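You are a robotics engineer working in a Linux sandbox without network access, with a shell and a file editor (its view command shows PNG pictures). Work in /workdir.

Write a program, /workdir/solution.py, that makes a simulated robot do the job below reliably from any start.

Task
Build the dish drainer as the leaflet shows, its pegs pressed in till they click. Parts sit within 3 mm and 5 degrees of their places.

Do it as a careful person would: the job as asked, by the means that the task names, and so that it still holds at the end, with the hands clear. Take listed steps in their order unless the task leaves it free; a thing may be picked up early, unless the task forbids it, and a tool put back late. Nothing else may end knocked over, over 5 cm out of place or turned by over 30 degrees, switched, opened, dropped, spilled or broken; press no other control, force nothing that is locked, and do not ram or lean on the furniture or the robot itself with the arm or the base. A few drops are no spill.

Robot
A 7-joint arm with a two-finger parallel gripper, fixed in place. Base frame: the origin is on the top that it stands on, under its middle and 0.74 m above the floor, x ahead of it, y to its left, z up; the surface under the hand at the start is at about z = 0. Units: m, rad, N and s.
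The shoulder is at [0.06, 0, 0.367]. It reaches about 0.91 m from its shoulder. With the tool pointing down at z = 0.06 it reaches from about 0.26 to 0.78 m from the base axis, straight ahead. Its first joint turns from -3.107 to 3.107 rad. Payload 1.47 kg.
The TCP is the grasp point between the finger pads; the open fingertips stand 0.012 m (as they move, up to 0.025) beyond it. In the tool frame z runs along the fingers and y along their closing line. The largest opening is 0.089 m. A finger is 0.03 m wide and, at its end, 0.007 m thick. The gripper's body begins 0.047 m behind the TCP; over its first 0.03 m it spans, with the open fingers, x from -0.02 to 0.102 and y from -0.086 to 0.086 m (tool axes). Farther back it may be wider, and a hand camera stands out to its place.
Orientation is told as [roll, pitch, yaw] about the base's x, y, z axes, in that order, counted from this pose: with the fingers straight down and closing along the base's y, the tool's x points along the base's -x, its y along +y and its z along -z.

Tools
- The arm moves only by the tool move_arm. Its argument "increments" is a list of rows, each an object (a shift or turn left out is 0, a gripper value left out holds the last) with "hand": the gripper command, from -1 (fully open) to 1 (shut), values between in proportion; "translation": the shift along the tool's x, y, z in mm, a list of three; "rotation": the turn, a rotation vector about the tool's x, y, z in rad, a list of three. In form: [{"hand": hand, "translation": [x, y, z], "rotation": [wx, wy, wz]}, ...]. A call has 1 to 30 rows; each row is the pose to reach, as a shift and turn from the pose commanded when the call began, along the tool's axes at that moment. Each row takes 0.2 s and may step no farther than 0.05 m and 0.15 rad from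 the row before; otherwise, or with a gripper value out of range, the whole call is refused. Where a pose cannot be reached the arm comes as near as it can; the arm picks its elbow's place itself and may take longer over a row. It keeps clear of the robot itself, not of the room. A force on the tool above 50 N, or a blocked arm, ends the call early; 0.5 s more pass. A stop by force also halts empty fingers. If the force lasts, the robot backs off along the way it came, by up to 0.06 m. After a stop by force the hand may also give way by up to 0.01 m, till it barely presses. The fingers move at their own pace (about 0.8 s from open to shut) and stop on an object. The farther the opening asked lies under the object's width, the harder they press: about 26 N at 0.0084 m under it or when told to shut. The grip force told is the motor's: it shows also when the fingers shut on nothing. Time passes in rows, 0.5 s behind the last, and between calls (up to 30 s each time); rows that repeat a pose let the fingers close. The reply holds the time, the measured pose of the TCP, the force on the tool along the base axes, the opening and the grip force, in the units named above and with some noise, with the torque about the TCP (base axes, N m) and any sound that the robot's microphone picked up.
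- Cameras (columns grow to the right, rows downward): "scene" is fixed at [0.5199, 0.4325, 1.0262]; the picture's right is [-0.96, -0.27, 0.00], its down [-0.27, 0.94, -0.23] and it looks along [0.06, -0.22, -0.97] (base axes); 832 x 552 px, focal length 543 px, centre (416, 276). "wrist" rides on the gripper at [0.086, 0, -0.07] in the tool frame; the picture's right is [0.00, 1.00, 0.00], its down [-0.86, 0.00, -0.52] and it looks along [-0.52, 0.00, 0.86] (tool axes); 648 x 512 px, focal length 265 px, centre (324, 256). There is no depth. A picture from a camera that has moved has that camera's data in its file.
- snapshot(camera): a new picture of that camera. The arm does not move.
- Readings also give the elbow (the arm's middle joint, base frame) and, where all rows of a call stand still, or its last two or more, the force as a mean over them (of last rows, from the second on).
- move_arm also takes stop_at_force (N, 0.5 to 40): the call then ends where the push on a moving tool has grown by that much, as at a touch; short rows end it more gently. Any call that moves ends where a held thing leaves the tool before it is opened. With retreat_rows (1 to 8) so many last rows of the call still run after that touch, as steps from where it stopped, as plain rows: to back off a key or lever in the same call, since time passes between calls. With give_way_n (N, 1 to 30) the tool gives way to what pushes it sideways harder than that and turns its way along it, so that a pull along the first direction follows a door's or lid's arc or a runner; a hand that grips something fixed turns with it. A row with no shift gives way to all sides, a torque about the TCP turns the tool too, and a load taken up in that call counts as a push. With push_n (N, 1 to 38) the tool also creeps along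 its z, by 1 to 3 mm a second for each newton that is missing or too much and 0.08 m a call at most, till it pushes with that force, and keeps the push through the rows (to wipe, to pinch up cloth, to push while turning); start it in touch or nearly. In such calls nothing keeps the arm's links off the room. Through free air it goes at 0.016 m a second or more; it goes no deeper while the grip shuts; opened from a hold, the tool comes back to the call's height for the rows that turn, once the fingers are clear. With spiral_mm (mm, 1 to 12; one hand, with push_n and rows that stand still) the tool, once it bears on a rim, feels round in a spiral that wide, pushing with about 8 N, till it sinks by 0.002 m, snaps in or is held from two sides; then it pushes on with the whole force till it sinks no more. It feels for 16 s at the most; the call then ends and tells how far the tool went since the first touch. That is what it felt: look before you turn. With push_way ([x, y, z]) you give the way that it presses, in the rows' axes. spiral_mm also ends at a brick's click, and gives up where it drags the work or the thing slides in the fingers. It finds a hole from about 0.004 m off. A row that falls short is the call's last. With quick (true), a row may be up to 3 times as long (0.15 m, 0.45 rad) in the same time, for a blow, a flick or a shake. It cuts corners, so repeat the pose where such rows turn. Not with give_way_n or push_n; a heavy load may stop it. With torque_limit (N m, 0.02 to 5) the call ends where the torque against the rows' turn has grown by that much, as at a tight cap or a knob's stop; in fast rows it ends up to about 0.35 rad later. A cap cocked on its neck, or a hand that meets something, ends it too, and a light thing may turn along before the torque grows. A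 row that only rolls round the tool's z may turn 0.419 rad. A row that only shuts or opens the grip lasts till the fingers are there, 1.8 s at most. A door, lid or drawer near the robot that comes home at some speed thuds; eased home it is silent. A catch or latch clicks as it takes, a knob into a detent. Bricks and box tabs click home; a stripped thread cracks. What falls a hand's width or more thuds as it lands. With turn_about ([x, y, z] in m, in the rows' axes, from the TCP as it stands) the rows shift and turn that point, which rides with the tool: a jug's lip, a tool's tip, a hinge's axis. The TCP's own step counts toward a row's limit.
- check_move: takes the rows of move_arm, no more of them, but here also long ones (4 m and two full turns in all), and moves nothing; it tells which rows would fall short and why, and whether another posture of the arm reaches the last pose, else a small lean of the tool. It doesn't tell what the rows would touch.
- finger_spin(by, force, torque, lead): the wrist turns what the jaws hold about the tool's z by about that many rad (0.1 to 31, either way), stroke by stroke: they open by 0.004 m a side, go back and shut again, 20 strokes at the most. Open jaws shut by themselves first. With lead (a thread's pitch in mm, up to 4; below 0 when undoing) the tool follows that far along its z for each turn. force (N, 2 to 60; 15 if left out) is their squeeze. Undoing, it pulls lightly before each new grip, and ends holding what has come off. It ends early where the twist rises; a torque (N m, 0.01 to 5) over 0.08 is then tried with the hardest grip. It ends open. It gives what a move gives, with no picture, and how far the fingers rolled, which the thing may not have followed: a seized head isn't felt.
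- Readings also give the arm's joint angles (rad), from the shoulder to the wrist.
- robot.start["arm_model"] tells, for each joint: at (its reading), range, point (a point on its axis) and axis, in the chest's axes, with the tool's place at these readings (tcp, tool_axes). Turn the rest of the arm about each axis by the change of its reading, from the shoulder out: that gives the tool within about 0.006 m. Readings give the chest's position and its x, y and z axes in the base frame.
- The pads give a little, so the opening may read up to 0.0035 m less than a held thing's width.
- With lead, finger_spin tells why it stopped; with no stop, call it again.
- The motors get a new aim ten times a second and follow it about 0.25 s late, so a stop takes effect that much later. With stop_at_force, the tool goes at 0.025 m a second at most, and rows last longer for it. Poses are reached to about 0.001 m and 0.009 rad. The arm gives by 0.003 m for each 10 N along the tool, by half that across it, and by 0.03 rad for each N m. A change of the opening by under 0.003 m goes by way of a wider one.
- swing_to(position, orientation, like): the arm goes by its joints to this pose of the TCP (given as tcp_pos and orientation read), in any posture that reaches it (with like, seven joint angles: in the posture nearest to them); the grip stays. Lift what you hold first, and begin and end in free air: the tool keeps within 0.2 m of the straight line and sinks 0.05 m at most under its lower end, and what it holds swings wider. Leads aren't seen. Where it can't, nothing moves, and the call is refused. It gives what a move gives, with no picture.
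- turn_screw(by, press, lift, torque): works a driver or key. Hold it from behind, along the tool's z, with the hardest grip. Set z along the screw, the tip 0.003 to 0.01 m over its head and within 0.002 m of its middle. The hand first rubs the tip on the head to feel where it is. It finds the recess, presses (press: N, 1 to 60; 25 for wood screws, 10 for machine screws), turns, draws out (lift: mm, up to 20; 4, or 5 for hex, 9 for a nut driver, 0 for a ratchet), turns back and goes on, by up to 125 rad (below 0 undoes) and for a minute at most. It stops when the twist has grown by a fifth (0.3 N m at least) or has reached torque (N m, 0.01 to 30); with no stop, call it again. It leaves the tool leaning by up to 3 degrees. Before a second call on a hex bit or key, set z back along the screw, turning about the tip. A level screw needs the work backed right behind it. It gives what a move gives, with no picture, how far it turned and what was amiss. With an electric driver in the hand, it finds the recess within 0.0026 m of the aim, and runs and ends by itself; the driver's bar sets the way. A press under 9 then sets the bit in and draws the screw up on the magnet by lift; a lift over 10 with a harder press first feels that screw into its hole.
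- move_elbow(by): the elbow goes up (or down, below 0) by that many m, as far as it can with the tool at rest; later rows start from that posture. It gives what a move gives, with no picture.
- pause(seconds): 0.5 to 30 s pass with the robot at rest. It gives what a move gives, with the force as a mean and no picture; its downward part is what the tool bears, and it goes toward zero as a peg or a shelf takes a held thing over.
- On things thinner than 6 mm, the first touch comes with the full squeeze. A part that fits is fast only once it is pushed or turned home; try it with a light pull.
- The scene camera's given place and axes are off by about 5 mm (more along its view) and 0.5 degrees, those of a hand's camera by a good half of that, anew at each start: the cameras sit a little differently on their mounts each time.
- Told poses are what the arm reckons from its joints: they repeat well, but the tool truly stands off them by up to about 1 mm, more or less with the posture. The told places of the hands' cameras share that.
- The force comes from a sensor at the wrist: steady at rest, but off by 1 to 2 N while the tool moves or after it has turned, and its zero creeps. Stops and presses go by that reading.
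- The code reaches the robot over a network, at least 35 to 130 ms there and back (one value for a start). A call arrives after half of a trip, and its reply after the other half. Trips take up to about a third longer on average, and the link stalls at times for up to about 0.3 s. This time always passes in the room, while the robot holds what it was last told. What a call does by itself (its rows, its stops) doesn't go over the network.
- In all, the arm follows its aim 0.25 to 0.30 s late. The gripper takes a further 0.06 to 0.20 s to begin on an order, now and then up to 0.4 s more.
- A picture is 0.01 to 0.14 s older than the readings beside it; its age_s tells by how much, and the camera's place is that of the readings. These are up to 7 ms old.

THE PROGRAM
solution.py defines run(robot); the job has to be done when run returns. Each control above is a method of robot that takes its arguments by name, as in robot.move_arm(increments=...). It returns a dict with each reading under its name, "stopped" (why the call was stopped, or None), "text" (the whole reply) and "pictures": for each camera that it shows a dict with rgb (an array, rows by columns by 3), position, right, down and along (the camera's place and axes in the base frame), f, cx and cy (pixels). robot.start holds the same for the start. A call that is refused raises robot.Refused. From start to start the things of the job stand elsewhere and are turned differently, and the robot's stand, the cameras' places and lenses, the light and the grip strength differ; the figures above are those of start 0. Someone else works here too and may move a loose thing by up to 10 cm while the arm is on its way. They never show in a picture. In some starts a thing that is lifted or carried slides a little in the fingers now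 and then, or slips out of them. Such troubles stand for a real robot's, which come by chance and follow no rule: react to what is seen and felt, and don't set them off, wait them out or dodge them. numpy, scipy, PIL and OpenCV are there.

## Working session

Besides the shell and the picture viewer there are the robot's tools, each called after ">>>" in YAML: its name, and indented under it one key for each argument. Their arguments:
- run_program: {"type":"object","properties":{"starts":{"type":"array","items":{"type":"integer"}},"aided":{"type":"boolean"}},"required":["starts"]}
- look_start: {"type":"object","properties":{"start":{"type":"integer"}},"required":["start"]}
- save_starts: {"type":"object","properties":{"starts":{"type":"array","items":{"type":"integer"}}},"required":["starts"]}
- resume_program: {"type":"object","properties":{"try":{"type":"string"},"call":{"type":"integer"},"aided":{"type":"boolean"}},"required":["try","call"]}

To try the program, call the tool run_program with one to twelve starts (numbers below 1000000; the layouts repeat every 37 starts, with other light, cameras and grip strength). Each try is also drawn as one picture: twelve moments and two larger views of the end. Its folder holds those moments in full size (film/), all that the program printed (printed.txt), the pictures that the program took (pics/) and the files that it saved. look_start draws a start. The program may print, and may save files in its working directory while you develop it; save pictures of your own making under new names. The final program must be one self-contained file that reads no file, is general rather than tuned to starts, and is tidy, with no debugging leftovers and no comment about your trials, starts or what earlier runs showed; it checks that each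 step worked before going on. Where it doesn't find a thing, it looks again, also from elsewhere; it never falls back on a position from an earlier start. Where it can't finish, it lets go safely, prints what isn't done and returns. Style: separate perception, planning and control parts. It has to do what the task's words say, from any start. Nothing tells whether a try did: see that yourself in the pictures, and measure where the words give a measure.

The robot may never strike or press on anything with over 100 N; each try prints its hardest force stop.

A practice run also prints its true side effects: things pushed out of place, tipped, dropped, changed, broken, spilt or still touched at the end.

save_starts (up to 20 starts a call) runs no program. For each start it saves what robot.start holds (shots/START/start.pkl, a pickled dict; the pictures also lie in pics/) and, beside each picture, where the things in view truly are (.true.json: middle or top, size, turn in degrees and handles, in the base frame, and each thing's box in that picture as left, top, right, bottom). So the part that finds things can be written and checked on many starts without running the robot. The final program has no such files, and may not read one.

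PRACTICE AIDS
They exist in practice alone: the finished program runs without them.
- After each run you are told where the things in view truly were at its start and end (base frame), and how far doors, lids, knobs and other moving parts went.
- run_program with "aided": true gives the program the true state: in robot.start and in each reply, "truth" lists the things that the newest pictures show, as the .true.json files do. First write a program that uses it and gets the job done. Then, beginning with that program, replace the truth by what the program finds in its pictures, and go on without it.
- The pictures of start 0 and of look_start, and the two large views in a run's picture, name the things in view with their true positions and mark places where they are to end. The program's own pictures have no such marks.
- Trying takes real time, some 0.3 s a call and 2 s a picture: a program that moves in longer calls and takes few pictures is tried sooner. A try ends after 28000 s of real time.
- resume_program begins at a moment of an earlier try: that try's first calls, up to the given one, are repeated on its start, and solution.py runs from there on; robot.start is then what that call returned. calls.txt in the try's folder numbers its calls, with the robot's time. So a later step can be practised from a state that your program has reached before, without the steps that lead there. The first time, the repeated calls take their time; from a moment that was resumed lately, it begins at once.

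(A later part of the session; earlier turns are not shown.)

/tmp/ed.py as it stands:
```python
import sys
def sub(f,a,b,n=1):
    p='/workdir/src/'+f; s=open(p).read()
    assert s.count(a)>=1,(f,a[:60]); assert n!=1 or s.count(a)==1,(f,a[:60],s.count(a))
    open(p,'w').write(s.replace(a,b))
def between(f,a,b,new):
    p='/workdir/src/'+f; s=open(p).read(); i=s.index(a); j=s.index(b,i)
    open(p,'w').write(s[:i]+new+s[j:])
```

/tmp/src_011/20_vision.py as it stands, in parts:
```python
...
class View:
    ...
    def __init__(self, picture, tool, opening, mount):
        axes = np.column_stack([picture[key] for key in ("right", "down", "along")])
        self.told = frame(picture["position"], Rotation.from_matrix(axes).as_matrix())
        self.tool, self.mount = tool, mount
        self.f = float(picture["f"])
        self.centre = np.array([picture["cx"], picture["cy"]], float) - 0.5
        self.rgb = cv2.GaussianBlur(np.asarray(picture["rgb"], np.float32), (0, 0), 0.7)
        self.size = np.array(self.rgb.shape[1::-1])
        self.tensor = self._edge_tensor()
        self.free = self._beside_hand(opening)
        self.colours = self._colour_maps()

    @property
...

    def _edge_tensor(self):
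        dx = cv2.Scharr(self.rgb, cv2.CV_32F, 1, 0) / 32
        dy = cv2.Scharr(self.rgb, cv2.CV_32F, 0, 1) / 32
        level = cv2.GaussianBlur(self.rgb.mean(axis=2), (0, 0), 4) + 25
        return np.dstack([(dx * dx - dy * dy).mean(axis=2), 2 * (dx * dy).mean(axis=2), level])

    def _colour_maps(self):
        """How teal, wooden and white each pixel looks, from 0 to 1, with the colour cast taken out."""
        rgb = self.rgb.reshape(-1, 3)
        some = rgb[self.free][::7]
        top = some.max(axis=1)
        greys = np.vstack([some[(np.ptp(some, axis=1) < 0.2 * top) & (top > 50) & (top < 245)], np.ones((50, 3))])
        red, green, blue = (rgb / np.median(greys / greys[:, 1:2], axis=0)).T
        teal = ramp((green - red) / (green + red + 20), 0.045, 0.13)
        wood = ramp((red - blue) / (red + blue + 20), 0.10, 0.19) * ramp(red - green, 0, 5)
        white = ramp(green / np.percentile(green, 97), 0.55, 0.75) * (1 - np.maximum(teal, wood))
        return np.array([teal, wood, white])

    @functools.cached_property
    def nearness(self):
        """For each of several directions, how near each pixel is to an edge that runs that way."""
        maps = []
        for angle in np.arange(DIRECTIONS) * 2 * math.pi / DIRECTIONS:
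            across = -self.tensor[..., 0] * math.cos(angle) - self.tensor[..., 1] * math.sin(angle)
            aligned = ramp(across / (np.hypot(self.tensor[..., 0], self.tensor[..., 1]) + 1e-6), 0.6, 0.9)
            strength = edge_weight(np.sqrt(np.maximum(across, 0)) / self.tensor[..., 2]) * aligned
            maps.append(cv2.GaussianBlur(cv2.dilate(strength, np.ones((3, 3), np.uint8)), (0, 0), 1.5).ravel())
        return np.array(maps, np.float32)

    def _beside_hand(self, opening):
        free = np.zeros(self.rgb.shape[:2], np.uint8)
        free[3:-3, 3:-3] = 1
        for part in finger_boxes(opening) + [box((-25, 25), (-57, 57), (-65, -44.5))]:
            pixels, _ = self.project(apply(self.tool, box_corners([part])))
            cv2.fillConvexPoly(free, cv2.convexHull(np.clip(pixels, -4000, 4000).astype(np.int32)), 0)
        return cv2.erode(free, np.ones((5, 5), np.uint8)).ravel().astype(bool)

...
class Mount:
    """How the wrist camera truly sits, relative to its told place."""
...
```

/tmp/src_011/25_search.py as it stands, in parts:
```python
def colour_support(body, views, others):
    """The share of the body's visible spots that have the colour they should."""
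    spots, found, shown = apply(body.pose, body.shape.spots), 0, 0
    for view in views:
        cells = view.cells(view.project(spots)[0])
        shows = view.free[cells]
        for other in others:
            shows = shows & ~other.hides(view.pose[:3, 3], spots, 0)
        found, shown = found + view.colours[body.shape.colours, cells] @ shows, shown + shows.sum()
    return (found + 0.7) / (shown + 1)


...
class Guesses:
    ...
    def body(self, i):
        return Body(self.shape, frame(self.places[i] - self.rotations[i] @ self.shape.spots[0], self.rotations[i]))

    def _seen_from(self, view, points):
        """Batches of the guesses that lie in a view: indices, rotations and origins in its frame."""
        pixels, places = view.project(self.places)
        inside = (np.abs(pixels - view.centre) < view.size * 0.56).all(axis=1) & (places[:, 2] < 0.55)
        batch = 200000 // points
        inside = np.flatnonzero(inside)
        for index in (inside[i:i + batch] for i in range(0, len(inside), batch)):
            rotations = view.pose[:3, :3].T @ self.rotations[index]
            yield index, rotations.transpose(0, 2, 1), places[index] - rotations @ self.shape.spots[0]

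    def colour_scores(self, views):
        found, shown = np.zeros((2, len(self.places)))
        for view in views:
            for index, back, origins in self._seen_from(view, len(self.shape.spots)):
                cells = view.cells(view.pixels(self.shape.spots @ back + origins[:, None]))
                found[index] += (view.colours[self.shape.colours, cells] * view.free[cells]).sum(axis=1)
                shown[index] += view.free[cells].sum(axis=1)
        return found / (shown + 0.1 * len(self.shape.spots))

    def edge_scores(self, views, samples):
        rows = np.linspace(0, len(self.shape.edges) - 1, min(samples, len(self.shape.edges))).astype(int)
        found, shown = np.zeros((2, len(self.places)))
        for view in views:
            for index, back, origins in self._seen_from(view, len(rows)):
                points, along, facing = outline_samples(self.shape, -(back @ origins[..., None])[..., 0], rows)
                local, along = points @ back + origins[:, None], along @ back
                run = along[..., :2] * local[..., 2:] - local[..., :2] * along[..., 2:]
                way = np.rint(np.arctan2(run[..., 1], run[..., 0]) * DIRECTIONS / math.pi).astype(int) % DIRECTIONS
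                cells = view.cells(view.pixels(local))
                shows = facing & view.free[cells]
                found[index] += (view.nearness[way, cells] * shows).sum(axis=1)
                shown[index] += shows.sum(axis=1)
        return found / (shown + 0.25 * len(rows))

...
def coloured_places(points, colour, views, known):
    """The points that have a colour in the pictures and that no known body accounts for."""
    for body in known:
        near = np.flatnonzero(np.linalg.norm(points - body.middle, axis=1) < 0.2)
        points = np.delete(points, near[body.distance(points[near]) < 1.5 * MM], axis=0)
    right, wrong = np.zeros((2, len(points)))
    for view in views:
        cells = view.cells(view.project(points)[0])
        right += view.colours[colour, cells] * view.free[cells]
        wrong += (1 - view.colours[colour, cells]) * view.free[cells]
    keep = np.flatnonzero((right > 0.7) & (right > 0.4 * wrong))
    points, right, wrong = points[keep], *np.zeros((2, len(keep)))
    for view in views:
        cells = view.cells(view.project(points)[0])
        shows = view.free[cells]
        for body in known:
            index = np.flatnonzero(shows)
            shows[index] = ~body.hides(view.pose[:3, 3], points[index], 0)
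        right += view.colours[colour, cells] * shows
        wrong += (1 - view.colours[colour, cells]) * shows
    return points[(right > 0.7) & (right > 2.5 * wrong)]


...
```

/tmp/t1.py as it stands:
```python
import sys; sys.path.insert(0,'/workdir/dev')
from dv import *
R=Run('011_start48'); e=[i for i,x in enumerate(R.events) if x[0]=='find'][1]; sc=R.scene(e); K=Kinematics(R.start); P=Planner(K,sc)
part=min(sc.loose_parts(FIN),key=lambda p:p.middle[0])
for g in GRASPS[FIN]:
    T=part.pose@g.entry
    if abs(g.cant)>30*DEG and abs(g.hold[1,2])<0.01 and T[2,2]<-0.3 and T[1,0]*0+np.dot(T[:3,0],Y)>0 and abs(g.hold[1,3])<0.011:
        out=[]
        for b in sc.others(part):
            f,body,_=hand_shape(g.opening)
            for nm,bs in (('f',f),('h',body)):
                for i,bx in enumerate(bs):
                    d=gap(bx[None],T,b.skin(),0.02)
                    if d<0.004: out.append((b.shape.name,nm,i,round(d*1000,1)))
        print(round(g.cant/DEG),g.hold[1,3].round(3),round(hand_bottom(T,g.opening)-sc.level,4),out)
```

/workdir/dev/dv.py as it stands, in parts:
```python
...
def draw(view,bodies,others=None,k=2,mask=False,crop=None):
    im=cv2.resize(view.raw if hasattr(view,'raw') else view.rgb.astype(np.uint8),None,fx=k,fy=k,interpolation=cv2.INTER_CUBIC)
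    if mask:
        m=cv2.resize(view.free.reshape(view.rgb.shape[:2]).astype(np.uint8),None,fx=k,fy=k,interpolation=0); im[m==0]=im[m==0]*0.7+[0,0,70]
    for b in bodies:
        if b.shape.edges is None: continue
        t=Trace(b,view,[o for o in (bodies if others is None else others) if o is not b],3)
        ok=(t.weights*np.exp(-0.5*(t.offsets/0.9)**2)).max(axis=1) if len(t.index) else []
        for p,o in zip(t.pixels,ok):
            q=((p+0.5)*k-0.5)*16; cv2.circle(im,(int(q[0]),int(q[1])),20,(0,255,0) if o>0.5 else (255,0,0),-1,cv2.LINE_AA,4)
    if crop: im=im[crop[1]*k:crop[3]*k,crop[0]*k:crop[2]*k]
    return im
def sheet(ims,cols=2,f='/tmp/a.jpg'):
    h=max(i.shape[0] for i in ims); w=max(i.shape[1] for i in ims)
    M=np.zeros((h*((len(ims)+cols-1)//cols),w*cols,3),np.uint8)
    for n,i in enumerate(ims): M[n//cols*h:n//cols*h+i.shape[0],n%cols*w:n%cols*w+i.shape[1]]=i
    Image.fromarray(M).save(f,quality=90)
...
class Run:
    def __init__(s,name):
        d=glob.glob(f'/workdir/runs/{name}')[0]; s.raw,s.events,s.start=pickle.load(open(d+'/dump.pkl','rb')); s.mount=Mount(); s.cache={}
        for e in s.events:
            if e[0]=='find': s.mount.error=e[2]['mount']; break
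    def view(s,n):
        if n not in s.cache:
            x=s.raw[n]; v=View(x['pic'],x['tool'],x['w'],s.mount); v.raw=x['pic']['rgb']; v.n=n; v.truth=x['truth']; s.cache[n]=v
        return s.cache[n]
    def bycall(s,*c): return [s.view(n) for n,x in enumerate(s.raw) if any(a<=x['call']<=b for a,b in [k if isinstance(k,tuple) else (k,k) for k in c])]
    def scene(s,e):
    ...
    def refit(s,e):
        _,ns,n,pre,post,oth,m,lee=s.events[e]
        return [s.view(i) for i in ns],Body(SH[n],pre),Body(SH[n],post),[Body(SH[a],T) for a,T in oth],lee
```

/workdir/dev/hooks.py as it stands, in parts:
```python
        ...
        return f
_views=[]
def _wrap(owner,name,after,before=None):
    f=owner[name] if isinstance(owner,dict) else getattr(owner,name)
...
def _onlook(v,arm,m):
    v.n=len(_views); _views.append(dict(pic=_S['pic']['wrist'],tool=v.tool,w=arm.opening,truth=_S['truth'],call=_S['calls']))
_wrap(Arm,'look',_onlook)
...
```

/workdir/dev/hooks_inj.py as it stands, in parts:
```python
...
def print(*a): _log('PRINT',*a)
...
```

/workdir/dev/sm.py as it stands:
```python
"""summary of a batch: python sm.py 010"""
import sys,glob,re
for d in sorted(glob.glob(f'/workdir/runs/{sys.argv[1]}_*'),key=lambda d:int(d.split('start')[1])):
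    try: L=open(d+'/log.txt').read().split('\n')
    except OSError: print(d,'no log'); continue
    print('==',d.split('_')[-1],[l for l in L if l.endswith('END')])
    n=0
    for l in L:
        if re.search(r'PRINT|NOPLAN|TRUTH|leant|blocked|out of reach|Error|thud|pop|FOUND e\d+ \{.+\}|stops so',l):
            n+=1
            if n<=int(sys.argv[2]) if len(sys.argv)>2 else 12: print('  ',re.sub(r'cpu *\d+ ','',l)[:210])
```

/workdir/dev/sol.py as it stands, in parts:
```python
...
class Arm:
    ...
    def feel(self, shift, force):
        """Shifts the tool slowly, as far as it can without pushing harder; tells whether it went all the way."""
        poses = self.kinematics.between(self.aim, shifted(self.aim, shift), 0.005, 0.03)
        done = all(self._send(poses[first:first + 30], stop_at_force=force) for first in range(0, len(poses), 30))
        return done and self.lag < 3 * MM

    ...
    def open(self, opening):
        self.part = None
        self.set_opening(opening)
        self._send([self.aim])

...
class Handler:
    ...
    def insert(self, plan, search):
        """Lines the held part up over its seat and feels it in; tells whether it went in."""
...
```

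>>> run_program:
  starts: [37,38,40,41,42,45,46,47,48,49,50,51]
  aided: true

```text
start 37: the simulator could not run this start; take another

start 38: the simulator could not run this start; take another

start 40: the simulator could not run this start; take another

start 41: the simulator could not run this start; take another

start 42: the simulator could not run this start; take another

start 45: the simulator could not run this start; take another

start 46: the simulator could not run this start; take another

start 47: the simulator could not run this start; take another

start 48: the simulator could not run this start; take another

start 49: the program ran to its end; ended at 558 s after 217 calls; force stops 0; side effects: none; picture: runs/012_start49/film.png
truly, at the start (base frame, m): slotted rail middle [0.33, -0.02, 0.022], turned -90.0 degrees; slotted rail middle [0.272, -0.02, 0.022], turned -90.0 degrees; plate fin middle [0.87, -0.005, 0.048], turned -180.0 degrees; plate fin middle [0.836, -0.005, 0.048], turned -180.0 degrees; plate fin middle [0.802, -0.005, 0.048], turned -180.0 degrees; plate fin middle [0.768, -0.005, 0.048], turned -180.0 degrees; plate fin middle [0.734, -0.005, 0.048], turned -180.0 degrees; cutlery pot middle [0.198, -0.045, 0.056], turned -180.0 degrees; cup peg middle [0.43, 0.132, 0.054], turned -180.0 degrees; cup peg middle [0.372, 0.132, 0.054], turned -180.0 degrees; cup peg middle [0.314, 0.132, 0.054], turned -180.0 degrees; cup peg middle [0.256, 0.132, 0.054], turned -180.0 degrees; cup peg middle [0.198, 0.132, 0.054], turned -180.0 degrees; drainer base middle [0.53, -0.02, 0.024], turned -180.0 degrees; grey work board middle [0.53, 0.015, 0.016], turned -180.0 degrees
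truly, at the end (base frame, m): slotted rail middle [0.306, -0.002, 0.022], turned -90.0 degrees; slotted rail middle [0.272, -0.02, 0.022], turned -90.0 degrees; plate fin middle [0.87, -0.005, 0.048], turned 180.0 degrees; plate fin middle [0.836, -0.005, 0.048], turned 180.0 degrees; plate fin middle [0.802, -0.005, 0.048], turned 180.0 degrees; plate fin middle [0.768, -0.005, 0.048], turned 180.0 degrees; plate fin middle [0.734, -0.005, 0.048], turned 180.0 degrees; cutlery pot middle [0.198, -0.045, 0.056], turned 180.0 degrees; cup peg middle [0.43, 0.132, 0.054], turned 180.0 degrees; cup peg middle [0.372, 0.132, 0.054], turned 180.0 degrees; cup peg middle [0.314, 0.132, 0.054], turned 180.0 degrees; cup peg middle [0.256, 0.132, 0.054], turned 180.0 degrees; cup peg middle [0.198, 0.132, 0.054], turned 180.0 degrees; drainer base middle [0.53, -0.02, 0.024], turned 180.0 degrees; grey work board middle [0.53, 0.015, 0.016], turned 180.0 degrees; dish drainer leaflet middle [0.595, -0.306, 0.133], turned -172.0 degrees

start 50: the simulator could not run this start; take another

start 51: the program ran to its end; ended at 675 s after 392 calls; force stops 0; side effects: none; picture: runs/012_start51/film.png
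truly, at the start (base frame, m): slotted rail middle [0.33, 0.08, 0.022], turned -90.0 degrees; slotted rail middle [0.272, 0.08, 0.022], turned -90.0 degrees; plate fin middle [0.87, 0.095, 0.048], turned -180.0 degrees; plate fin middle [0.836, 0.095, 0.048], turned -180.0 degrees; plate fin middle [0.802, 0.095, 0.048], turned -180.0 degrees; plate fin middle [0.768, 0.095, 0.048], turned -180.0 degrees; plate fin middle [0.734, 0.095, 0.048], turned -180.0 degrees; cutlery pot middle [0.198, 0.055, 0.056], turned -180.0 degrees; cup peg middle [0.43, 0.232, 0.054], turned -180.0 degrees; cup peg middle [0.372, 0.232, 0.054], turned -180.0 degrees; cup peg middle [0.314, 0.232, 0.054], turned -180.0 degrees; cup peg middle [0.256, 0.232, 0.054], turned -180.0 degrees; cup peg middle [0.198, 0.232, 0.054], turned -180.0 degrees; drainer base middle [0.53, 0.08, 0.024], turned -180.0 degrees; grey work board middle [0.53, 0.115, 0.016], turned -180.0 degrees; dish drainer leaflet middle [0.49, -0.172, 0.133], turned 178.0 degrees
truly, at the end (base frame, m): slotted rail middle [0.57, 0.008, 0.037], turned -180.0 degrees; slotted rail middle [0.57, 0.089, 0.037], turned 0.0 degrees; plate fin middle [0.917, 0.098, 0.01], turned 0.0 degrees; plate fin middle [0.57, 0.049, 0.066], turned -180.0 degrees; plate fin middle [0.536, 0.049, 0.066], turned -180.0 degrees; plate fin middle [0.502, 0.048, 0.066], turned -180.0 degrees; plate fin middle [0.638, 0.049, 0.066], turned -180.0 degrees; cutlery pot middle [0.198, 0.055, 0.056], turned -180.0 degrees; cup peg middle [0.43, 0.232, 0.054], turned -180.0 degrees; cup peg middle [0.372, 0.232, 0.054], turned -180.0 degrees; cup peg middle [0.314, 0.232, 0.054], turned -180.0 degrees; cup peg middle [0.256, 0.232, 0.054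], turned -180.0 degrees; cup peg middle [0.198, 0.232, 0.054], turned -180.0 degrees; drainer base middle [0.53, 0.08, 0.024], turned 180.0 degrees; grey work board middle [0.53, 0.115, 0.016], turned -180.0 degrees; dish drainer leaflet middle [0.49, -0.172, 0.133], turned 178.0 degrees
```

```bash
cd /workdir; ls -d runs/012*; for d in runs/012_start37 runs/012_start42; do ls $d; tail -3 $d/log.txt | cut -c1-200; done; df -h /workdir /tmp | cat; free -g; du -sh runs; python3 dev/sm.py 012 14
```

```text
runs/012_start37
runs/012_start38
runs/012_start40
runs/012_start41
runs/012_start42
runs/012_start45
runs/012_start46
runs/012_start47
runs/012_start48
runs/012_start49
runs/012_start50
runs/012_start51
log.txt
pics
printed.txt
solution.py
 29.1 c22 cpu  2    . move_ 1  [0.5549, 0.1772, 0.2039] F [0.1, -0.3, 0.4] w 0.0888 0.1 q3 0.075 lag [-0.4, -0.1, 0.2]
 32.2 c23 cpu  2    . swing 0  [0.555, 0.1274, 0.2039] F [0.6, -0.7, 0.0] w 0.0888 0.2 q3 -0.023 lag [-0.3, 0.1, 0.2]
 32.2 c24 cpu  3 CALIB True [530.2, 129.5, 22.5] [0.0, 0.0, -0.0] mount [-0.2, 0.9, 3.5] [-0.4, -0.2, -0.0]
log.txt
pics
printed.txt
solution.py
 28.1 c22 cpu  2    . move_ 1  [0.5489, 0.078, 0.2059] F [-1.0, -0.6, 0.3] w 0.0887 0.0 q3 0.044 lag [-0.1, -0.0, 0.3]
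 31.2 c23 cpu  2    . swing 0  [0.5493, 0.0282, 0.2059] F [-1.7, -1.2, 0.7] w 0.0887 0.1 q3 -0.019 lag [0.3, 0.2, 0.3]
 31.2 c24 cpu  3 CALIB True [529.6, 30.9, 21.8] [0.0, 0.0, 0.1] mount [-2.7, -2.2, 3.2] [0.0, -0.0, -0.1]
Filesystem      Size  Used Avail Use% Mounted on
/dev/vda        252G  6.3G   75G   8% /
/dev/vda        252G  6.3G   75G   8% /
               total        used        free      shared  buff/cache   available
Mem:               3           0           3           0           0           3
Swap:              0           0           0
4.8G	runs
== start37 []
== start38 []
== start40 []
== start41 []
== start42 []
== start45 []
== start46 []
== start47 []
== start48 []
== start49 ['558.0 c217 cpu417 END']
    37.4 c29 TRUTH elsewhere slotted rail [0.306, -0.002, 0.022] -90.0 0
    37.4 c29 PRINT Looking again: the rail is not where it was.
    76.1 c52 PRINT Looking again: no loose rail can be taken.
   141.2 c75 PRINT Looking again: no loose rail can be taken.
   206.4 c99 PRINT Looking again: no loose rail can be taken.
   270.7 c122 PRINT Looking again: no loose rail can be taken.
   334.8 c146 PRINT Looking again: no loose rail can be taken.
   396.1 c169 PRINT Looking again: no loose rail can be taken.
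   460.4 c192 PRINT Looking again: no loose rail can be taken.
   523.8 c215 PRINT Looking again: no loose rail can be taken.
   558.0 c217 PRINT Not done, still to be seated: 2 x rail, 5 x fin, 1 x pot, 5 x peg.
== start50 []
== start51 ['675.2 c392 cpu194 END']
   107.0 c67 PRINT Looking again: INJECTED drop of fin at row 8 [0.53, 0.056, 0.11].
   116.0 c72 TRUTH elsewhere plate fin [0.557, 0.056, 0.082] 180.0 22
   280.1 c159 PRINT Looking again: the arm fell short of its aim.
   284.1 c160    . move_ 16  [0.7757, 0.0871, 0.1821] F [-0.2, 0.1, -1.8] w 0.0059 27.4 q3 0.035 out of reach, approached as far as the arm can: row 13 (row 13: the arm is stretched; short by 0.007 m and 0.0 rad) 
   296.5 c167 TRUTH elsewhere plate fin [0.774, 0.097, 0.063] 179.0 0
   381.7 c213 PRINT Looking again: the fin is stuck.
   389.7 c218 TRUTH elsewhere plate fin [0.87, 0.098, 0.048] 180.0 0
   439.4 c246 PRINT Looking again: INJECTED drop of fin at row 3 [0.853, 0.094, 0.158].
   451.4 c253 TRUTH elsewhere plate fin [0.917, 0.098, 0.01] 0.0 100
   476.4 c272 PRINT Looking again: no loose fin can be taken.
   517.6 c295 PRINT Looking again: no loose fin can be taken.
   555.4 c319 PRINT Looking again: no loose fin can be taken.
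   592.0 c343 PRINT Looking again: no loose fin can be taken.
   631.5 c367 PRINT Looking again: no loose fin can be taken.
```

```bash
dmesg 2>/dev/null | tail -8 | cut -c1-220; free -m; nproc; uptime; cd /workdir; ls -la --time-style=full-iso runs/012_start37 runs/012_start51 | cut -c30-; for s in 37 38 40 41 42 45 46 47 48 50; do tail -1 runs/012_start$s/log.txt | cut -c1-60; cat runs/012_start$s/printed.txt | tail -2; done; grep -n "CALIB\|FOUND e0" runs/012_start51/log.txt | cut -c1-80
```

```text
               total        used        free      shared  buff/cache   available
Mem:            3984         323        3517          13         369        3661
Swap:              0           0           0
2
 08:15:55 up  3:41,  0 users,  load average: 0.14, 2.01, 8.22


96 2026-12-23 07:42:57.837678260 +0000 .
96 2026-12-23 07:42:55.165678147 +0000 ..
96 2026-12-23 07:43:37.446774832 +0000 .link
78 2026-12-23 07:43:38.917679992 +0000 log.txt
96 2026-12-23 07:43:37.446396222 +0000 pics
 0 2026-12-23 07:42:53.845678091 +0000 printed.txt
67 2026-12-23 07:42:53.363915592 +0000 solution.py



  4096 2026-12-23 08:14:25.585757882 +0000 .
  4096 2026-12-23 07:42:55.165678147 +0000 ..
  8054 1970-01-01 00:00:00.000000000 +0000 calls.txt
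996314 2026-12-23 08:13:59.009756761 +0000 dump.pkl
  4096 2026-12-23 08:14:25.521757879 +0000 film
895041 1970-01-01 00:00:00.000000000 +0000 film.png
 55429 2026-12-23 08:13:58.973756759 +0000 log.txt
 12288 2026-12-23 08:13:50.781756414 +0000 pics
     0 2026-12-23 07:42:32.668279719 +0000 printed.txt
 93167 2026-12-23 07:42:32.192711169 +0000 solution.py
 32.2 c24 cpu  3 CALIB True [530.2, 129.5, 22.5] [0.0, 0.0, 
 31.0 c24 cpu 94       peg 0.72 [257.0, 232.0, 53.0] err [0.
 29.9 c25 cpu  3 CALIB True [528.9, 29.5, 22.6] [0.0, 0.0, -
 30.2 c24 cpu  3 CALIB True [530.5, 30.0, 21.9] [0.0, 0.0, 0
 31.2 c24 cpu  3 CALIB True [529.6, 30.9, 21.8] [0.0, 0.0, 0
 30.5 c24 cpu  2 CALIB True [529.3, 79.1, 22.7] [0.0, 0.0, -
 30.9 c24 cpu  3 CALIB True [529.6, 29.6, 23.3] [0.0, 0.0, 0
 31.1 c24 cpu  3 CALIB True [529.9, 31.4, 23.3] [0.0, 0.0, -
 33.5 c25 cpu  3 CALIB True [529.5, 30.3, 22.8] [0.0, 0.0, -
 29.7 c24 cpu  3 CALIB True [529.8, -20.2, 22.4] [0.0, 0.0, 
16: 29.2 c24 cpu  3 CALIB True [529.3, 80.4, 20.3] [0.0, 0.0, 0.1] mount [-0.2, 
17: 29.2 c24 cpu 91 FOUND e0 {}
```

```bash
cd /workdir; cat > /tmp/e1.py <<'E'
import sys; sys.path.insert(0,'/tmp')
from ed import *
sub('20_vision.py','''        self.rgb = cv2.GaussianBlur(np.asarray(picture["rgb"], np.float32), (0, 0), 0.7)
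        self.size = np.array(self.rgb.shape[1::-1])
        self.tensor = self._edge_tensor()
        self.free = self._beside_hand(opening)
        self.colours = self._colour_maps()
''','''        rgb = cv2.GaussianBlur(np.asarray(picture["rgb"], np.float32), (0, 0), 0.7)
        self.size = np.array(rgb.shape[1::-1])
        self.tensor = self._edge_tensor(rgb)
        self.free = self._beside_hand(opening)
        self._colours = self._colour_maps(rgb.reshape(-1, 3))
''')
between('20_vision.py','    def _edge_tensor(self):','        some = rgb[self.free]','''    def colour(self, which, cells):
        """How much the cells look teal, wooden or white, from 0 to 1."""
        return self._colours[which, cells] / np.float32(255)

    def nearness(self, direction, cells):
        """How near the cells are to an edge that runs in one of several directions, from 0 to 1."""
        return self._nearness[direction, cells] / np.float32(255)

    @staticmethod
    def _edge_tensor(rgb):
        dx = cv2.Scharr(rgb, cv2.CV_32F, 1, 0) / 32
        dy = cv2.Scharr(rgb, cv2.CV_32F, 0, 1) / 32
        level = cv2.GaussianBlur(rgb.mean(axis=2), (0, 0), 4) + 25
        return np.dstack([(dx * dx - dy * dy).mean(axis=2), 2 * (dx * dy).mean(axis=2), level])

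    def _colour_maps(self, rgb):
        """The colours are judged with the camera's cast taken out."""
''')
sub('20_vision.py','(rgb / np.median(greys / greys[:, 1:2], axis=0)).T','(rgb / np.median(greys / greys[:, 1:2], axis=0).astype(np.float32)).T')
sub('20_vision.py','return np.array([teal, wood, white])','return (np.array([teal, wood, white]) * 255).astype(np.uint8)')
sub('20_vision.py','''    def nearness(self):
        """For each of several directions, how near each pixel is to an edge that runs that way."""
''','''    def _nearness(self):
''')
sub('20_vision.py','''            maps.append(cv2.GaussianBlur(cv2.dilate(strength, np.ones((3, 3), np.uint8)), (0, 0), 1.5).ravel())
        return np.array(maps, np.float32)''','''            spread = cv2.GaussianBlur(cv2.dilate(strength, np.ones((3, 3), np.uint8)), (0, 0), 1.5)
            maps.append((spread.ravel() * 255).astype(np.uint8))
        return np.array(maps)''')
sub('20_vision.py','np.zeros(self.rgb.shape[:2], np.uint8)','np.zeros(self.size[::-1], np.uint8)')
sub('20_vision.py','view.colours[body.shape.colours, cells]','view.colour(body.shape.colours, cells)')
sub('25_search.py','view.colours[self.shape.colours, cells]','view.colour(self.shape.colours, cells)')
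sub('25_search.py','view.colours[colour, cells]','view.colour(colour, cells)',n=0)
sub('25_search.py','view.nearness[way, cells]','view.nearness(way, cells)')
sub('25_search.py','batch = 200000 // points','batch = 40000 // points')
E
python3 /tmp/e1.py; sed -i 's/view.raw if hasattr(view,.raw.) else view.rgb.astype(np.uint8)/view.raw/; s/view.rgb.shape\[:2\]/view.size[::-1]/' dev/dv.py
python3 - <<'E'
p='/workdir/dev/hooks.py'; s=open(p).read()
s=s.replace("_views.append(dict(pic=_S['pic']['wrist'],","_views.append(dict(pic=dict(_S['pic']['wrist'],rgb=_stash(_S['pic']['wrist']['rgb'])),")
s=s.replace("_views=[]\n","_views=[]; _RAW=open('raw.bin','wb')\ndef _stash(a): o=_RAW.tell(); _RAW.write(np.ascontiguousarray(a,np.uint8).tobytes()); _RAW.flush(); return (o,a.shape)\n")
open(p,'w').write(s)
p='/workdir/dev/dv.py'; s=open(p).read()
s=s.replace("s.mount=Mount(); s.cache={}","s.mount=Mount(); s.cache={}; s.dir=d")
s=s.replace("x=s.raw[n]; v=View","x=s.raw[n]\n            if isinstance(x['pic']['rgb'],tuple): o,sh=x['pic']['rgb']; x['pic']['rgb']=np.fromfile(s.dir+'/raw.bin',np.uint8,int(np.prod(sh)),offset=o).reshape(sh)\n            v=View")
open(p,'w').write(s)
E
time dev/py /tmp/t1.py; cd runs; . ../dev/f.sh; f 012_start51 66 72 200;  grep -n "PLAN" 012_start51/log.txt | cut -c1-170;  f 012_start51 150 167 220
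```

```text
libs 77 77
sol 95 95
dump 196 196
views 272 265
103.6 c66 m 6 {'sf': 12} [0.7346, 0.0954, 0.1068] F [0.0, 0.3, -0.9] w 0.0059 26.7 q3 0.03 lag [-0.1, 0.0, -0.3]
107.0 c67 m 12  [0.5303, 0.0557, 0.1432] F [0.2, 0.6, 0.1] w 0.0128 0.1 q3 0.023
107.0 c67 PRINT Looking again: INJECTED drop of fin at row 8 [0.53, 0.056, 0.11].
108.6 c68 m 1  [0.5307, 0.0554, 0.1447] F [-0.9, -0.1, 2.4] w 0.0229 0.0 q3 0.023 lag [0.3, 0.2, 1.6]
111.1 c69 m 9 {'sf': 20} [0.5307, 0.0554, 0.1881] F [0.2, 0.1, 0.2] w 0.0229 0.0 q3 0.028 lag [0.3, 0.2, -0.0]
112.7 c70 m 1  [0.5306, 0.0557, 0.2109] F [0.5, 0.2, 0.3] w 0.0889 0.1 q3 0.028 lag [0.2, 0.5, 0.3]
116.0 c71 swing 0  [0.7495, 0.1003, 0.2106] F [0.3, 0.2, 0.8] w 0.0889 0.0 q3 -0.019 lag [0.4, -0.1, -0.0]
116.0 c72 TRUTH elsewhere plate fin [0.557, 0.056, 0.082] 180.0 22
31: 29.2 c24 cpu 92 PLAN e1 rail [329.0, 80.0, 20.0] hold [0.0, 0.0, 31.0] depth 22 cant 0 open 38 pick (270, [0.0, 0.0]) place (180, [0.0, 0.0]) 
52: 57.8 c41 cpu 94 PLAN e7 rail [271.0, 80.0, 21.0] hold [34.0, 0.0, 31.0] depth 22 cant -7 open 41 pick (90, [-0.0, 7.0]) place (180, [0.0, 0.0]) 
74: 89.4 c59 cpu 96 PLAN e13 fin [733.0, 96.0, 45.0] hold [0.0, 0.0, 64.0] depth 30 cant 0 open 17 pick (270, [-0.0, -0.0]) place (270, [0.0, 0.0]) 
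115:140.8 c90 cpu123 PLAN e17 fin [557.0, 57.0, 79.0] hold [0.0, 0.0, 64.0] depth 30 cant 0 open 17 pick (271, [6.0, -21.0]) place (270, [0.0, 0.0]) 
136:196.4 c107 cpu125 PLAN e23 fin [768.0, 95.0, 46.0] hold [0.0, 0.0, 64.0] depth 30 cant 0 open 17 pick (270, [0.0, -0.0]) place (270, [0.0, 0.0]) 
160:227.3 c127 cpu127 PLAN e29 fin [802.0, 95.0, 46.0] hold [0.0, 0.0, 73.0] depth 21 cant -8 open 20 pick (270, [0.0, -8.0]) place (270, [0.0, 0.0]) 
182:256.5 c145 cpu131 PLAN e35 fin [836.0, 96.0, 48.0] hold [0.0, 0.0, 79.0] depth 15 cant -16 open 22 pick (270, [-0.0, -16.0]) place (270, [0.0, 0.0]) 
233:323.1 c185 cpu148 PLAN e41 fin [774.0, 98.0, 60.0] hold [0.0, 0.0, 64.0] depth 30 cant 0 open 17 pick (269, [0.0, -0.0]) place (270, [0.0, 0.0]) 
254:364.4 c202 cpu151 PLAN e47 fin [870.0, 95.0, 46.0] hold [0.0, 0.0, 79.0] depth 15 cant -26 open 25 pick (270, [-0.0, -26.0]) place (270, [0.0, 0.0]) 
298:415.3 c236 cpu160 PLAN e51 fin [870.0, 99.0, 45.0] hold [0.0, 0.0, 79.0] depth 15 cant 26 open 25 pick (90, [-0.0, -26.0]) place (90, [0.0, 0.0]) 
264.4 c150 REFIT e36 check_before_taking fin 0.75 d [0.6, -0.3, -0.3] [0.2, 0.0, 0.1] err [0.3, 0.4, -0.7] tilt 0.1/0
266.0 c151 m 2  [0.8258, 0.095, 0.1145] F [-0.2, 0.3, 0.5] w 0.022 0.1 q3 0.005 lag [0.2, -0.3, -0.5]
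268.1 c152 m 5 {'sf': 8} [0.8314, 0.0954, 0.0954] F [0.0, -0.3, 0.7] w 0.022 0.1 q3 0.007 lag [0.1, -0.2, 0.1]
269.4 c153 m 1  [0.8306, 0.0954, 0.0949] F [-1.1, -0.6, 0.8] w 0.0097 8.3 q3 0.007 lag [-0.7, -0.2, -0.4]
270.6 c154 m 2 {'sf': 8} [0.8304, 0.0959, 0.1033] F [-2.2, 0.7, -1.6] w 0.0097 8.2 q3 0.009 lag [-0.9, 0.3, -1.0]
272.6 c155 m 4 {'sf': 12} [0.8312, 0.0955, 0.1231] F [-0.1, 0.0, -0.3] w 0.0059 26.8 q3 0.009 lag [-0.1, -0.1, -0.2]
277.5 c156 m 17  [0.5694, 0.0493, 0.1431] F [-0.2, -0.5, 0.0] w 0.0059 27.3 q3 0.021 lag [-0.3, -0.2, 0.2]
277.5 c157 REFIT e37 check_in_hand fin 0.53 d [0.1, 0.2, 0.5] [0.1, 0.2, 0.2] err [1.6, 0.5, 9.6] tilt 0.2/3
277.5 c157 REFIT e38 refitted base 0.62 d [0.1, -0.3, -0.3] [0.0, 0.0, -0.0] err [-0.1, 0.1, -3.3] tilt 0.0/0
279.2 c158 m 2  [0.5725, 0.0495, 0.1393] F [-0.5, 0.1, 10.4] w 0.0064 27.6 q3 0.023 lag [2.9, 0.4, 7.1]
280.1 c159 m 1  [0.5725, 0.0495, 0.1393] F [-0.5, 0.2, 10.3] w 0.0064 26.9 q3 0.023 lag [2.9, 0.4, 7.1]
280.1 c159 PRINT Looking again: the arm fell short of its aim.
284.1 c160 m 16  [0.7757, 0.0871, 0.1821] F [-0.2, 0.1, -1.8] w 0.0059 27.4 q3 0.035 out of reach, approached as far as the arm can: row 13 (row 13: the arm is stretched; short by 0.007 m and 0.0 rad) lag [0.0, 0.0, 0.0]
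287.5 c161 m 20 {'sf': 4} [0.7765, 0.0869, 0.1284] F [0.0, 0.2, 0.2] w 0.0059 27.5 q3 0.038 stopped in row 13: FORCE lag [0.8, -0.2, 0.0]
288.6 c162 m 1  [0.7765, 0.0869, 0.1283] F [0.2, 0.3, 0.0] w 0.018 0.0 q3 0.038 lag [0.8, -0.2, -0.1]
291.2 c163 m 9 {'sf': 20} [0.7764, 0.0877, 0.1732] F [0.0, -0.3, 0.1] w 0.018 0.0 q3 0.04 lag [0.7, 0.2, -0.2]
292.8 c164 m 1  [0.7668, 0.0854, 0.211] F [-0.4, -0.2, 0.0] w 0.0884 0.1 q3 0.045 lag [1.0, -0.9, 0.3]
293.7 c165 m 1  [0.7667, 0.0854, 0.2107] F [0.1, -0.4, 0.4] w 0.0884 0.1 q3 0.045 lag [0.9, -0.9, -0.0]
296.5 c166 swing 0  [0.7501, 0.1003, 0.2107] F [0.5, 0.3, 0.1] w 0.0884 0.1 q3 -0.014 lag [0.2, 0.2, -0.0]
296.5 c167 TRUTH elsewhere plate fin [0.774, 0.097, 0.063] 179.0 0Traceback (most recent call last):
  File "/tmp/e1.py", line 43, in <module>
    sub('20_vision.py','view.colours[body.shape.colours, cells]','view.colour(body.shape.colours, cells)')
    ~~~^^^^^^^^^^^^^^^^^^^^^^^^^^^^^^^^^^^^^^^^^^^^^^^^^^^^^^^^^^^^^^^^^^^^^^^^^^^^^^^^^^^^^^^^^^^^^^^^^^^
  File "/tmp/ed.py", line 4, in sub
    assert s.count(a)>=1,(f,a[:60]); assert n!=1 or s.count(a)==1,(f,a[:60],s.count(a))
           ^^^^^^^^^^^^^
AssertionError: ('20_vision.py', 'view.colours[body.shape.colours, cells]')
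Traceback (most recent call last):
  File "/tmp/t1.py", line 7, in <module>
    sc.parts=[]; sc.find_parts(V); m('find')
                 ~~~~~~~~~~~~~^^^
  File "/workdir/dev/sol.py", line 923, in find_parts
    self._adopt([Body(shape, self.seat_pose(seat)) for seat in self.open_seats(shape)], views)
    ~~~~~~~~~~~^^^^^^^^^^^^^^^^^^^^^^^^^^^^^^^^^^^^^^^^^^^^^^^^^^^^^^^^^^^^^^^^^^^^^^^^^^^^^^^
  File "/workdir/dev/sol.py", line 907, in _adopt
    scores = [likeness(body, views, known) for body in bodies]
              ~~~~~~~~^^^^^^^^^^^^^^^^^^^^
  File "/workdir/dev/sol.py", line 600, in likeness
    return edge_support(body, views, others) * colour_support(body, views, others)
                                               ~~~~~~~~~~~~~~^^^^^^^^^^^^^^^^^^^^^
  File "/workdir/dev/sol.py", line 595, in colour_support
    found, shown = found + view.colours[body.shape.colours, cells] @ shows, shown + shows.sum()
                           ^^^^^^^^^^^^
AttributeError: 'View' object has no attribute 'colours'. Did you mean: 'colour'?

real	0m1.558s
user	0m1.379s
sys	0m0.171s
```

```bash
cd /workdir; cat > /tmp/e1.py <<'E'
import sys; sys.path.insert(0,'/tmp')
from ed import *
sub('25_search.py','view.colours[self.shape.colours, cells]','view.colour(self.shape.colours, cells)')
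sub('25_search.py','view.colours[colour, cells]','view.colour(colour, cells)',n=0)
sub('25_search.py','view.nearness[way, cells]','view.nearness(way, cells)')
sub('25_search.py','batch = 200000 // points','batch = 40000 // points')
sub('25_search.py','view.colours[body.shape.colours, cells]','view.colour(body.shape.colours, cells)')
E
python3 /tmp/e1.py; grep -n "view.colours\|\.nearness\[" src/*; time dev/py /tmp/t1.py; cat > /tmp/t2.py <<'E'
import sys; sys.path.insert(0,'/workdir/dev')
from dv import *
R=Run('012_start51'); ims=[]
for e in (37,25,31):
    V,pre,post,oth,lee=R.refit(e); print(R.events[e][2]); ims+=[draw(V[0],[post],oth,k=2,crop=(174,60,474,440))]
sheet(ims,3)
E
dev/py /tmp/t2.py
```

```text
libs 76 77
sol 94 95
dump 196 196
views 269 262
find 361 329
strewn 361 333
fin
fin
fin
real	0m26.621s
user	0m26.106s
sys	0m0.369s
```

View /tmp/a.jpg

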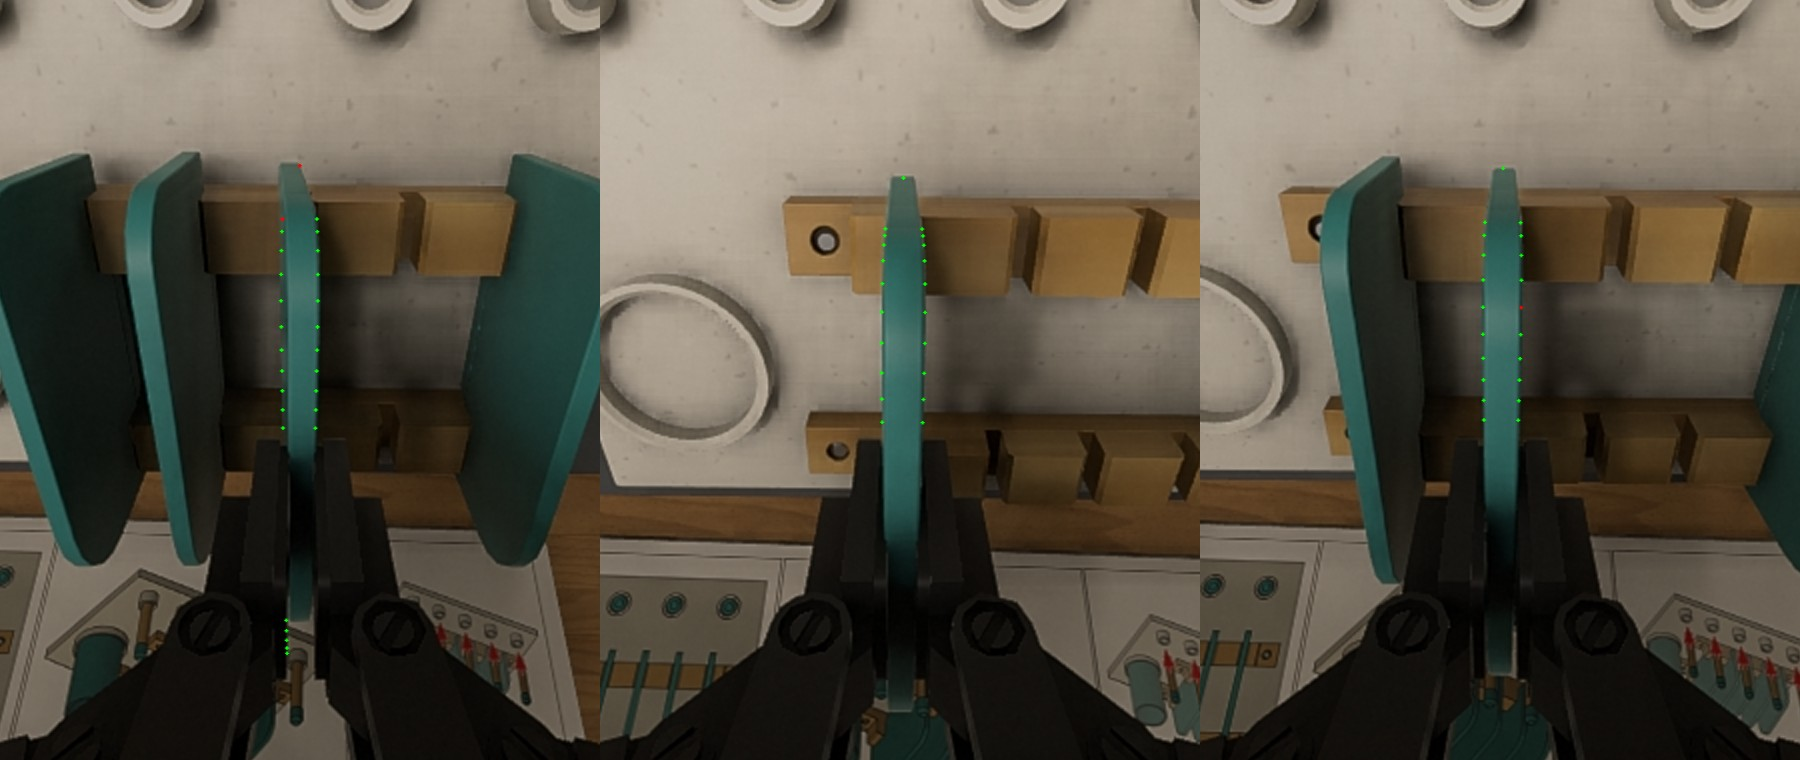

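```bash
cd /workdir/runs; grep -l "left the tool\|slipped" */log.txt | while read f; do echo "$f: $(grep -m1 -B1 'left the tool' $f | sed 's/cpu *[0-9]* *\. //; s/stop_at_force/sf/' | cut -c1-75 | tr '\n' '|') -> $(grep -A12 -m1 'left the tool' $f | grep -m1 TRUTH | sed 's/.*elsewhere//')"; done; ls -d */ | cut -c1-3 | sort | uniq -c | tr '\n' ' '; grep -h "check_in_hand" 01[012]*/log.txt | awk '{print $(NF-11),$0}' | sed 's/.*check_in_hand //' | python3 -c "
import sys,re,ast
for l in sys.stdin:
    m=re.match(r'(\w+) ([\d.]+) d (\[.*?\]) (\[.*?\]) err (\[.*?\])',l)
    if m:
        d,e=eval(m[3]),eval(m[5])
        if abs(d[2]-e[2])>4.5: print(m[1],m[2],d,m[4],e)
"
```

```text
007_start3/log.txt:     truth slotted rail [0.331, 0.031, 0.022] -90.0 0 rel [-1.  -1.3 47.2]|EVENT 16.7 [0.3305, 0.03, 0.0701] 0.0 21.6 ['stopped in row 1: the held thi| -> 
009_start0/log.txt:  85.0 c42 move_ 6 {'sf': 35} [0.2709, 0.1812, 0.0812] F [-0.2, 0.0, -0.6] w| 87.2 c43 move_ 17  [0.353, 0.167, 0.0931] F [1.1, 0.3, -0.3] w 0.0 18.6 q | -> 
010_start12/log.txt:  -> 
010_start22/log.txt: 194.5 c136 move_ 6 {'sf': 35} [0.8622, 0.1442, 0.1219] F [0.2, 0.5, -0.6] w|196.6 c137 move_ 13  [0.796, 0.1315, 0.1571] F [0.3, 0.4, 0.5] w 0.0 21.6 q| ->  plate fin [0.934, 0.145, 0.008] -180.0 83
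010_start3/log.txt: 230.8 c152 move_ 1  [0.8585, 0.0438, 0.0942] F [-4.7, -0.3, 2.2] w 0.0112 2|233.0 c153 move_ 6 {'sf': 35} [0.8604, 0.044, 0.1215] F [-0.1, 0.0, 0.1] w | ->  plate fin [0.866, 0.041, 0.048] 180.0 0
010_start5/log.txt:  -> 
010_start6/log.txt: 1027.7 c488 move_ 6 {'sf': 35} [0.1793, 0.0531, 0.11] F [0.4, -0.3, -1.0] w|1030.5 c489 move_ 13  [0.3666, 0.0409, 0.1453] F [0.4, -0.6, 0.1] w 0.0 20.| ->  cutlery pot [0.238, 0.043, 0.056] -179.0 0
010_start8/log.txt: 152.1 c100 move_ 6 {'sf': 35} [0.7992, 0.0947, 0.1164] F [0.1, 0.1, -0.2] w|154.2 c101 move_ 13  [0.7364, 0.0819, 0.15] F [0.0, -0.9, 0.4] w 0.0 22.5 q| ->  plate fin [0.813, 0.095, 0.063] 180.0 0
011_start42/log.txt: 202.1 c137 move_ 2 {'sf': 12} [0.8635, 0.0451, 0.1018] F [-0.4, -0.1, -0.3]|203.9 c138 move_ 4 {'sf': 15} [0.8637, 0.046, 0.1211] F [0.0, 0.1, -0.6] w | ->  plate fin [0.848, 0.048, 0.035] 20.0 90
011_start48/log.txt: 150.3 c99 move_ 2 {'sf': 12} [0.7996, 0.0438, 0.0981] F [-1.5, 0.3, -1.0] w|151.6 c100 move_ 4 {'sf': 15} [0.8005, 0.0442, 0.1107] F [-0.6, 0.2, 2.7] w| ->  plate fin [0.779, 0.045, 0.035] 25.0 90
      1 003       1 004       1 005       1 006      12 007       8 008       1 009      12 010      12 011      12 012 fin 0.60 [-0.3, 0.1, -1.9] [-0.0, -0.1, 0.1] [0.4, -1.0, 4.3]
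fin 0.57 [-0.5, 0.1, -2.4] [-0.0, -0.3, -0.1] [-0.1, 0.3, 3.2]
fin 0.59 [-0.3, -1.2, -8.2] [-0.3, -0.1, 0.4] [1.8, -3.7, 0.7]
fin 0.56 [-0.0, -0.5, -4.8] [-0.0, 0.3, 0.4] [0.9, -1.3, 4.0]
pot 0.21 [2.3, -5.2, -3.9] [2.4, 3.7, 0.2] [9.8, -12.2, 17.0]
pot 0.34 [-2.1, 0.0, -17.5] [5.9, -0.9, -4.4] [5.4, -7.0, 3.4]
fin 0.69 [-0.7, 0.3, -7.1] [-1.8, 1.1, -0.1] [0.0, 0.7, -1.0]
fin 0.62 [-0.4, -0.0, -5.9] [-0.5, 0.8, 0.2] [0.1, 0.2, 0.2]
fin 0.54 [0.2, 0.2, -2.1] [0.0, 0.0, -0.1] [0.2, -0.5, 4.0]
fin 0.63 [0.9, 0.6, -5.6] [-1.2, -0.4, 0.6] [1.3, 0.1, 1.3]
fin 0.53 [0.1, 0.2, 0.5] [0.1, 0.2, 0.2] [1.6, 0.5, 9.6]
```

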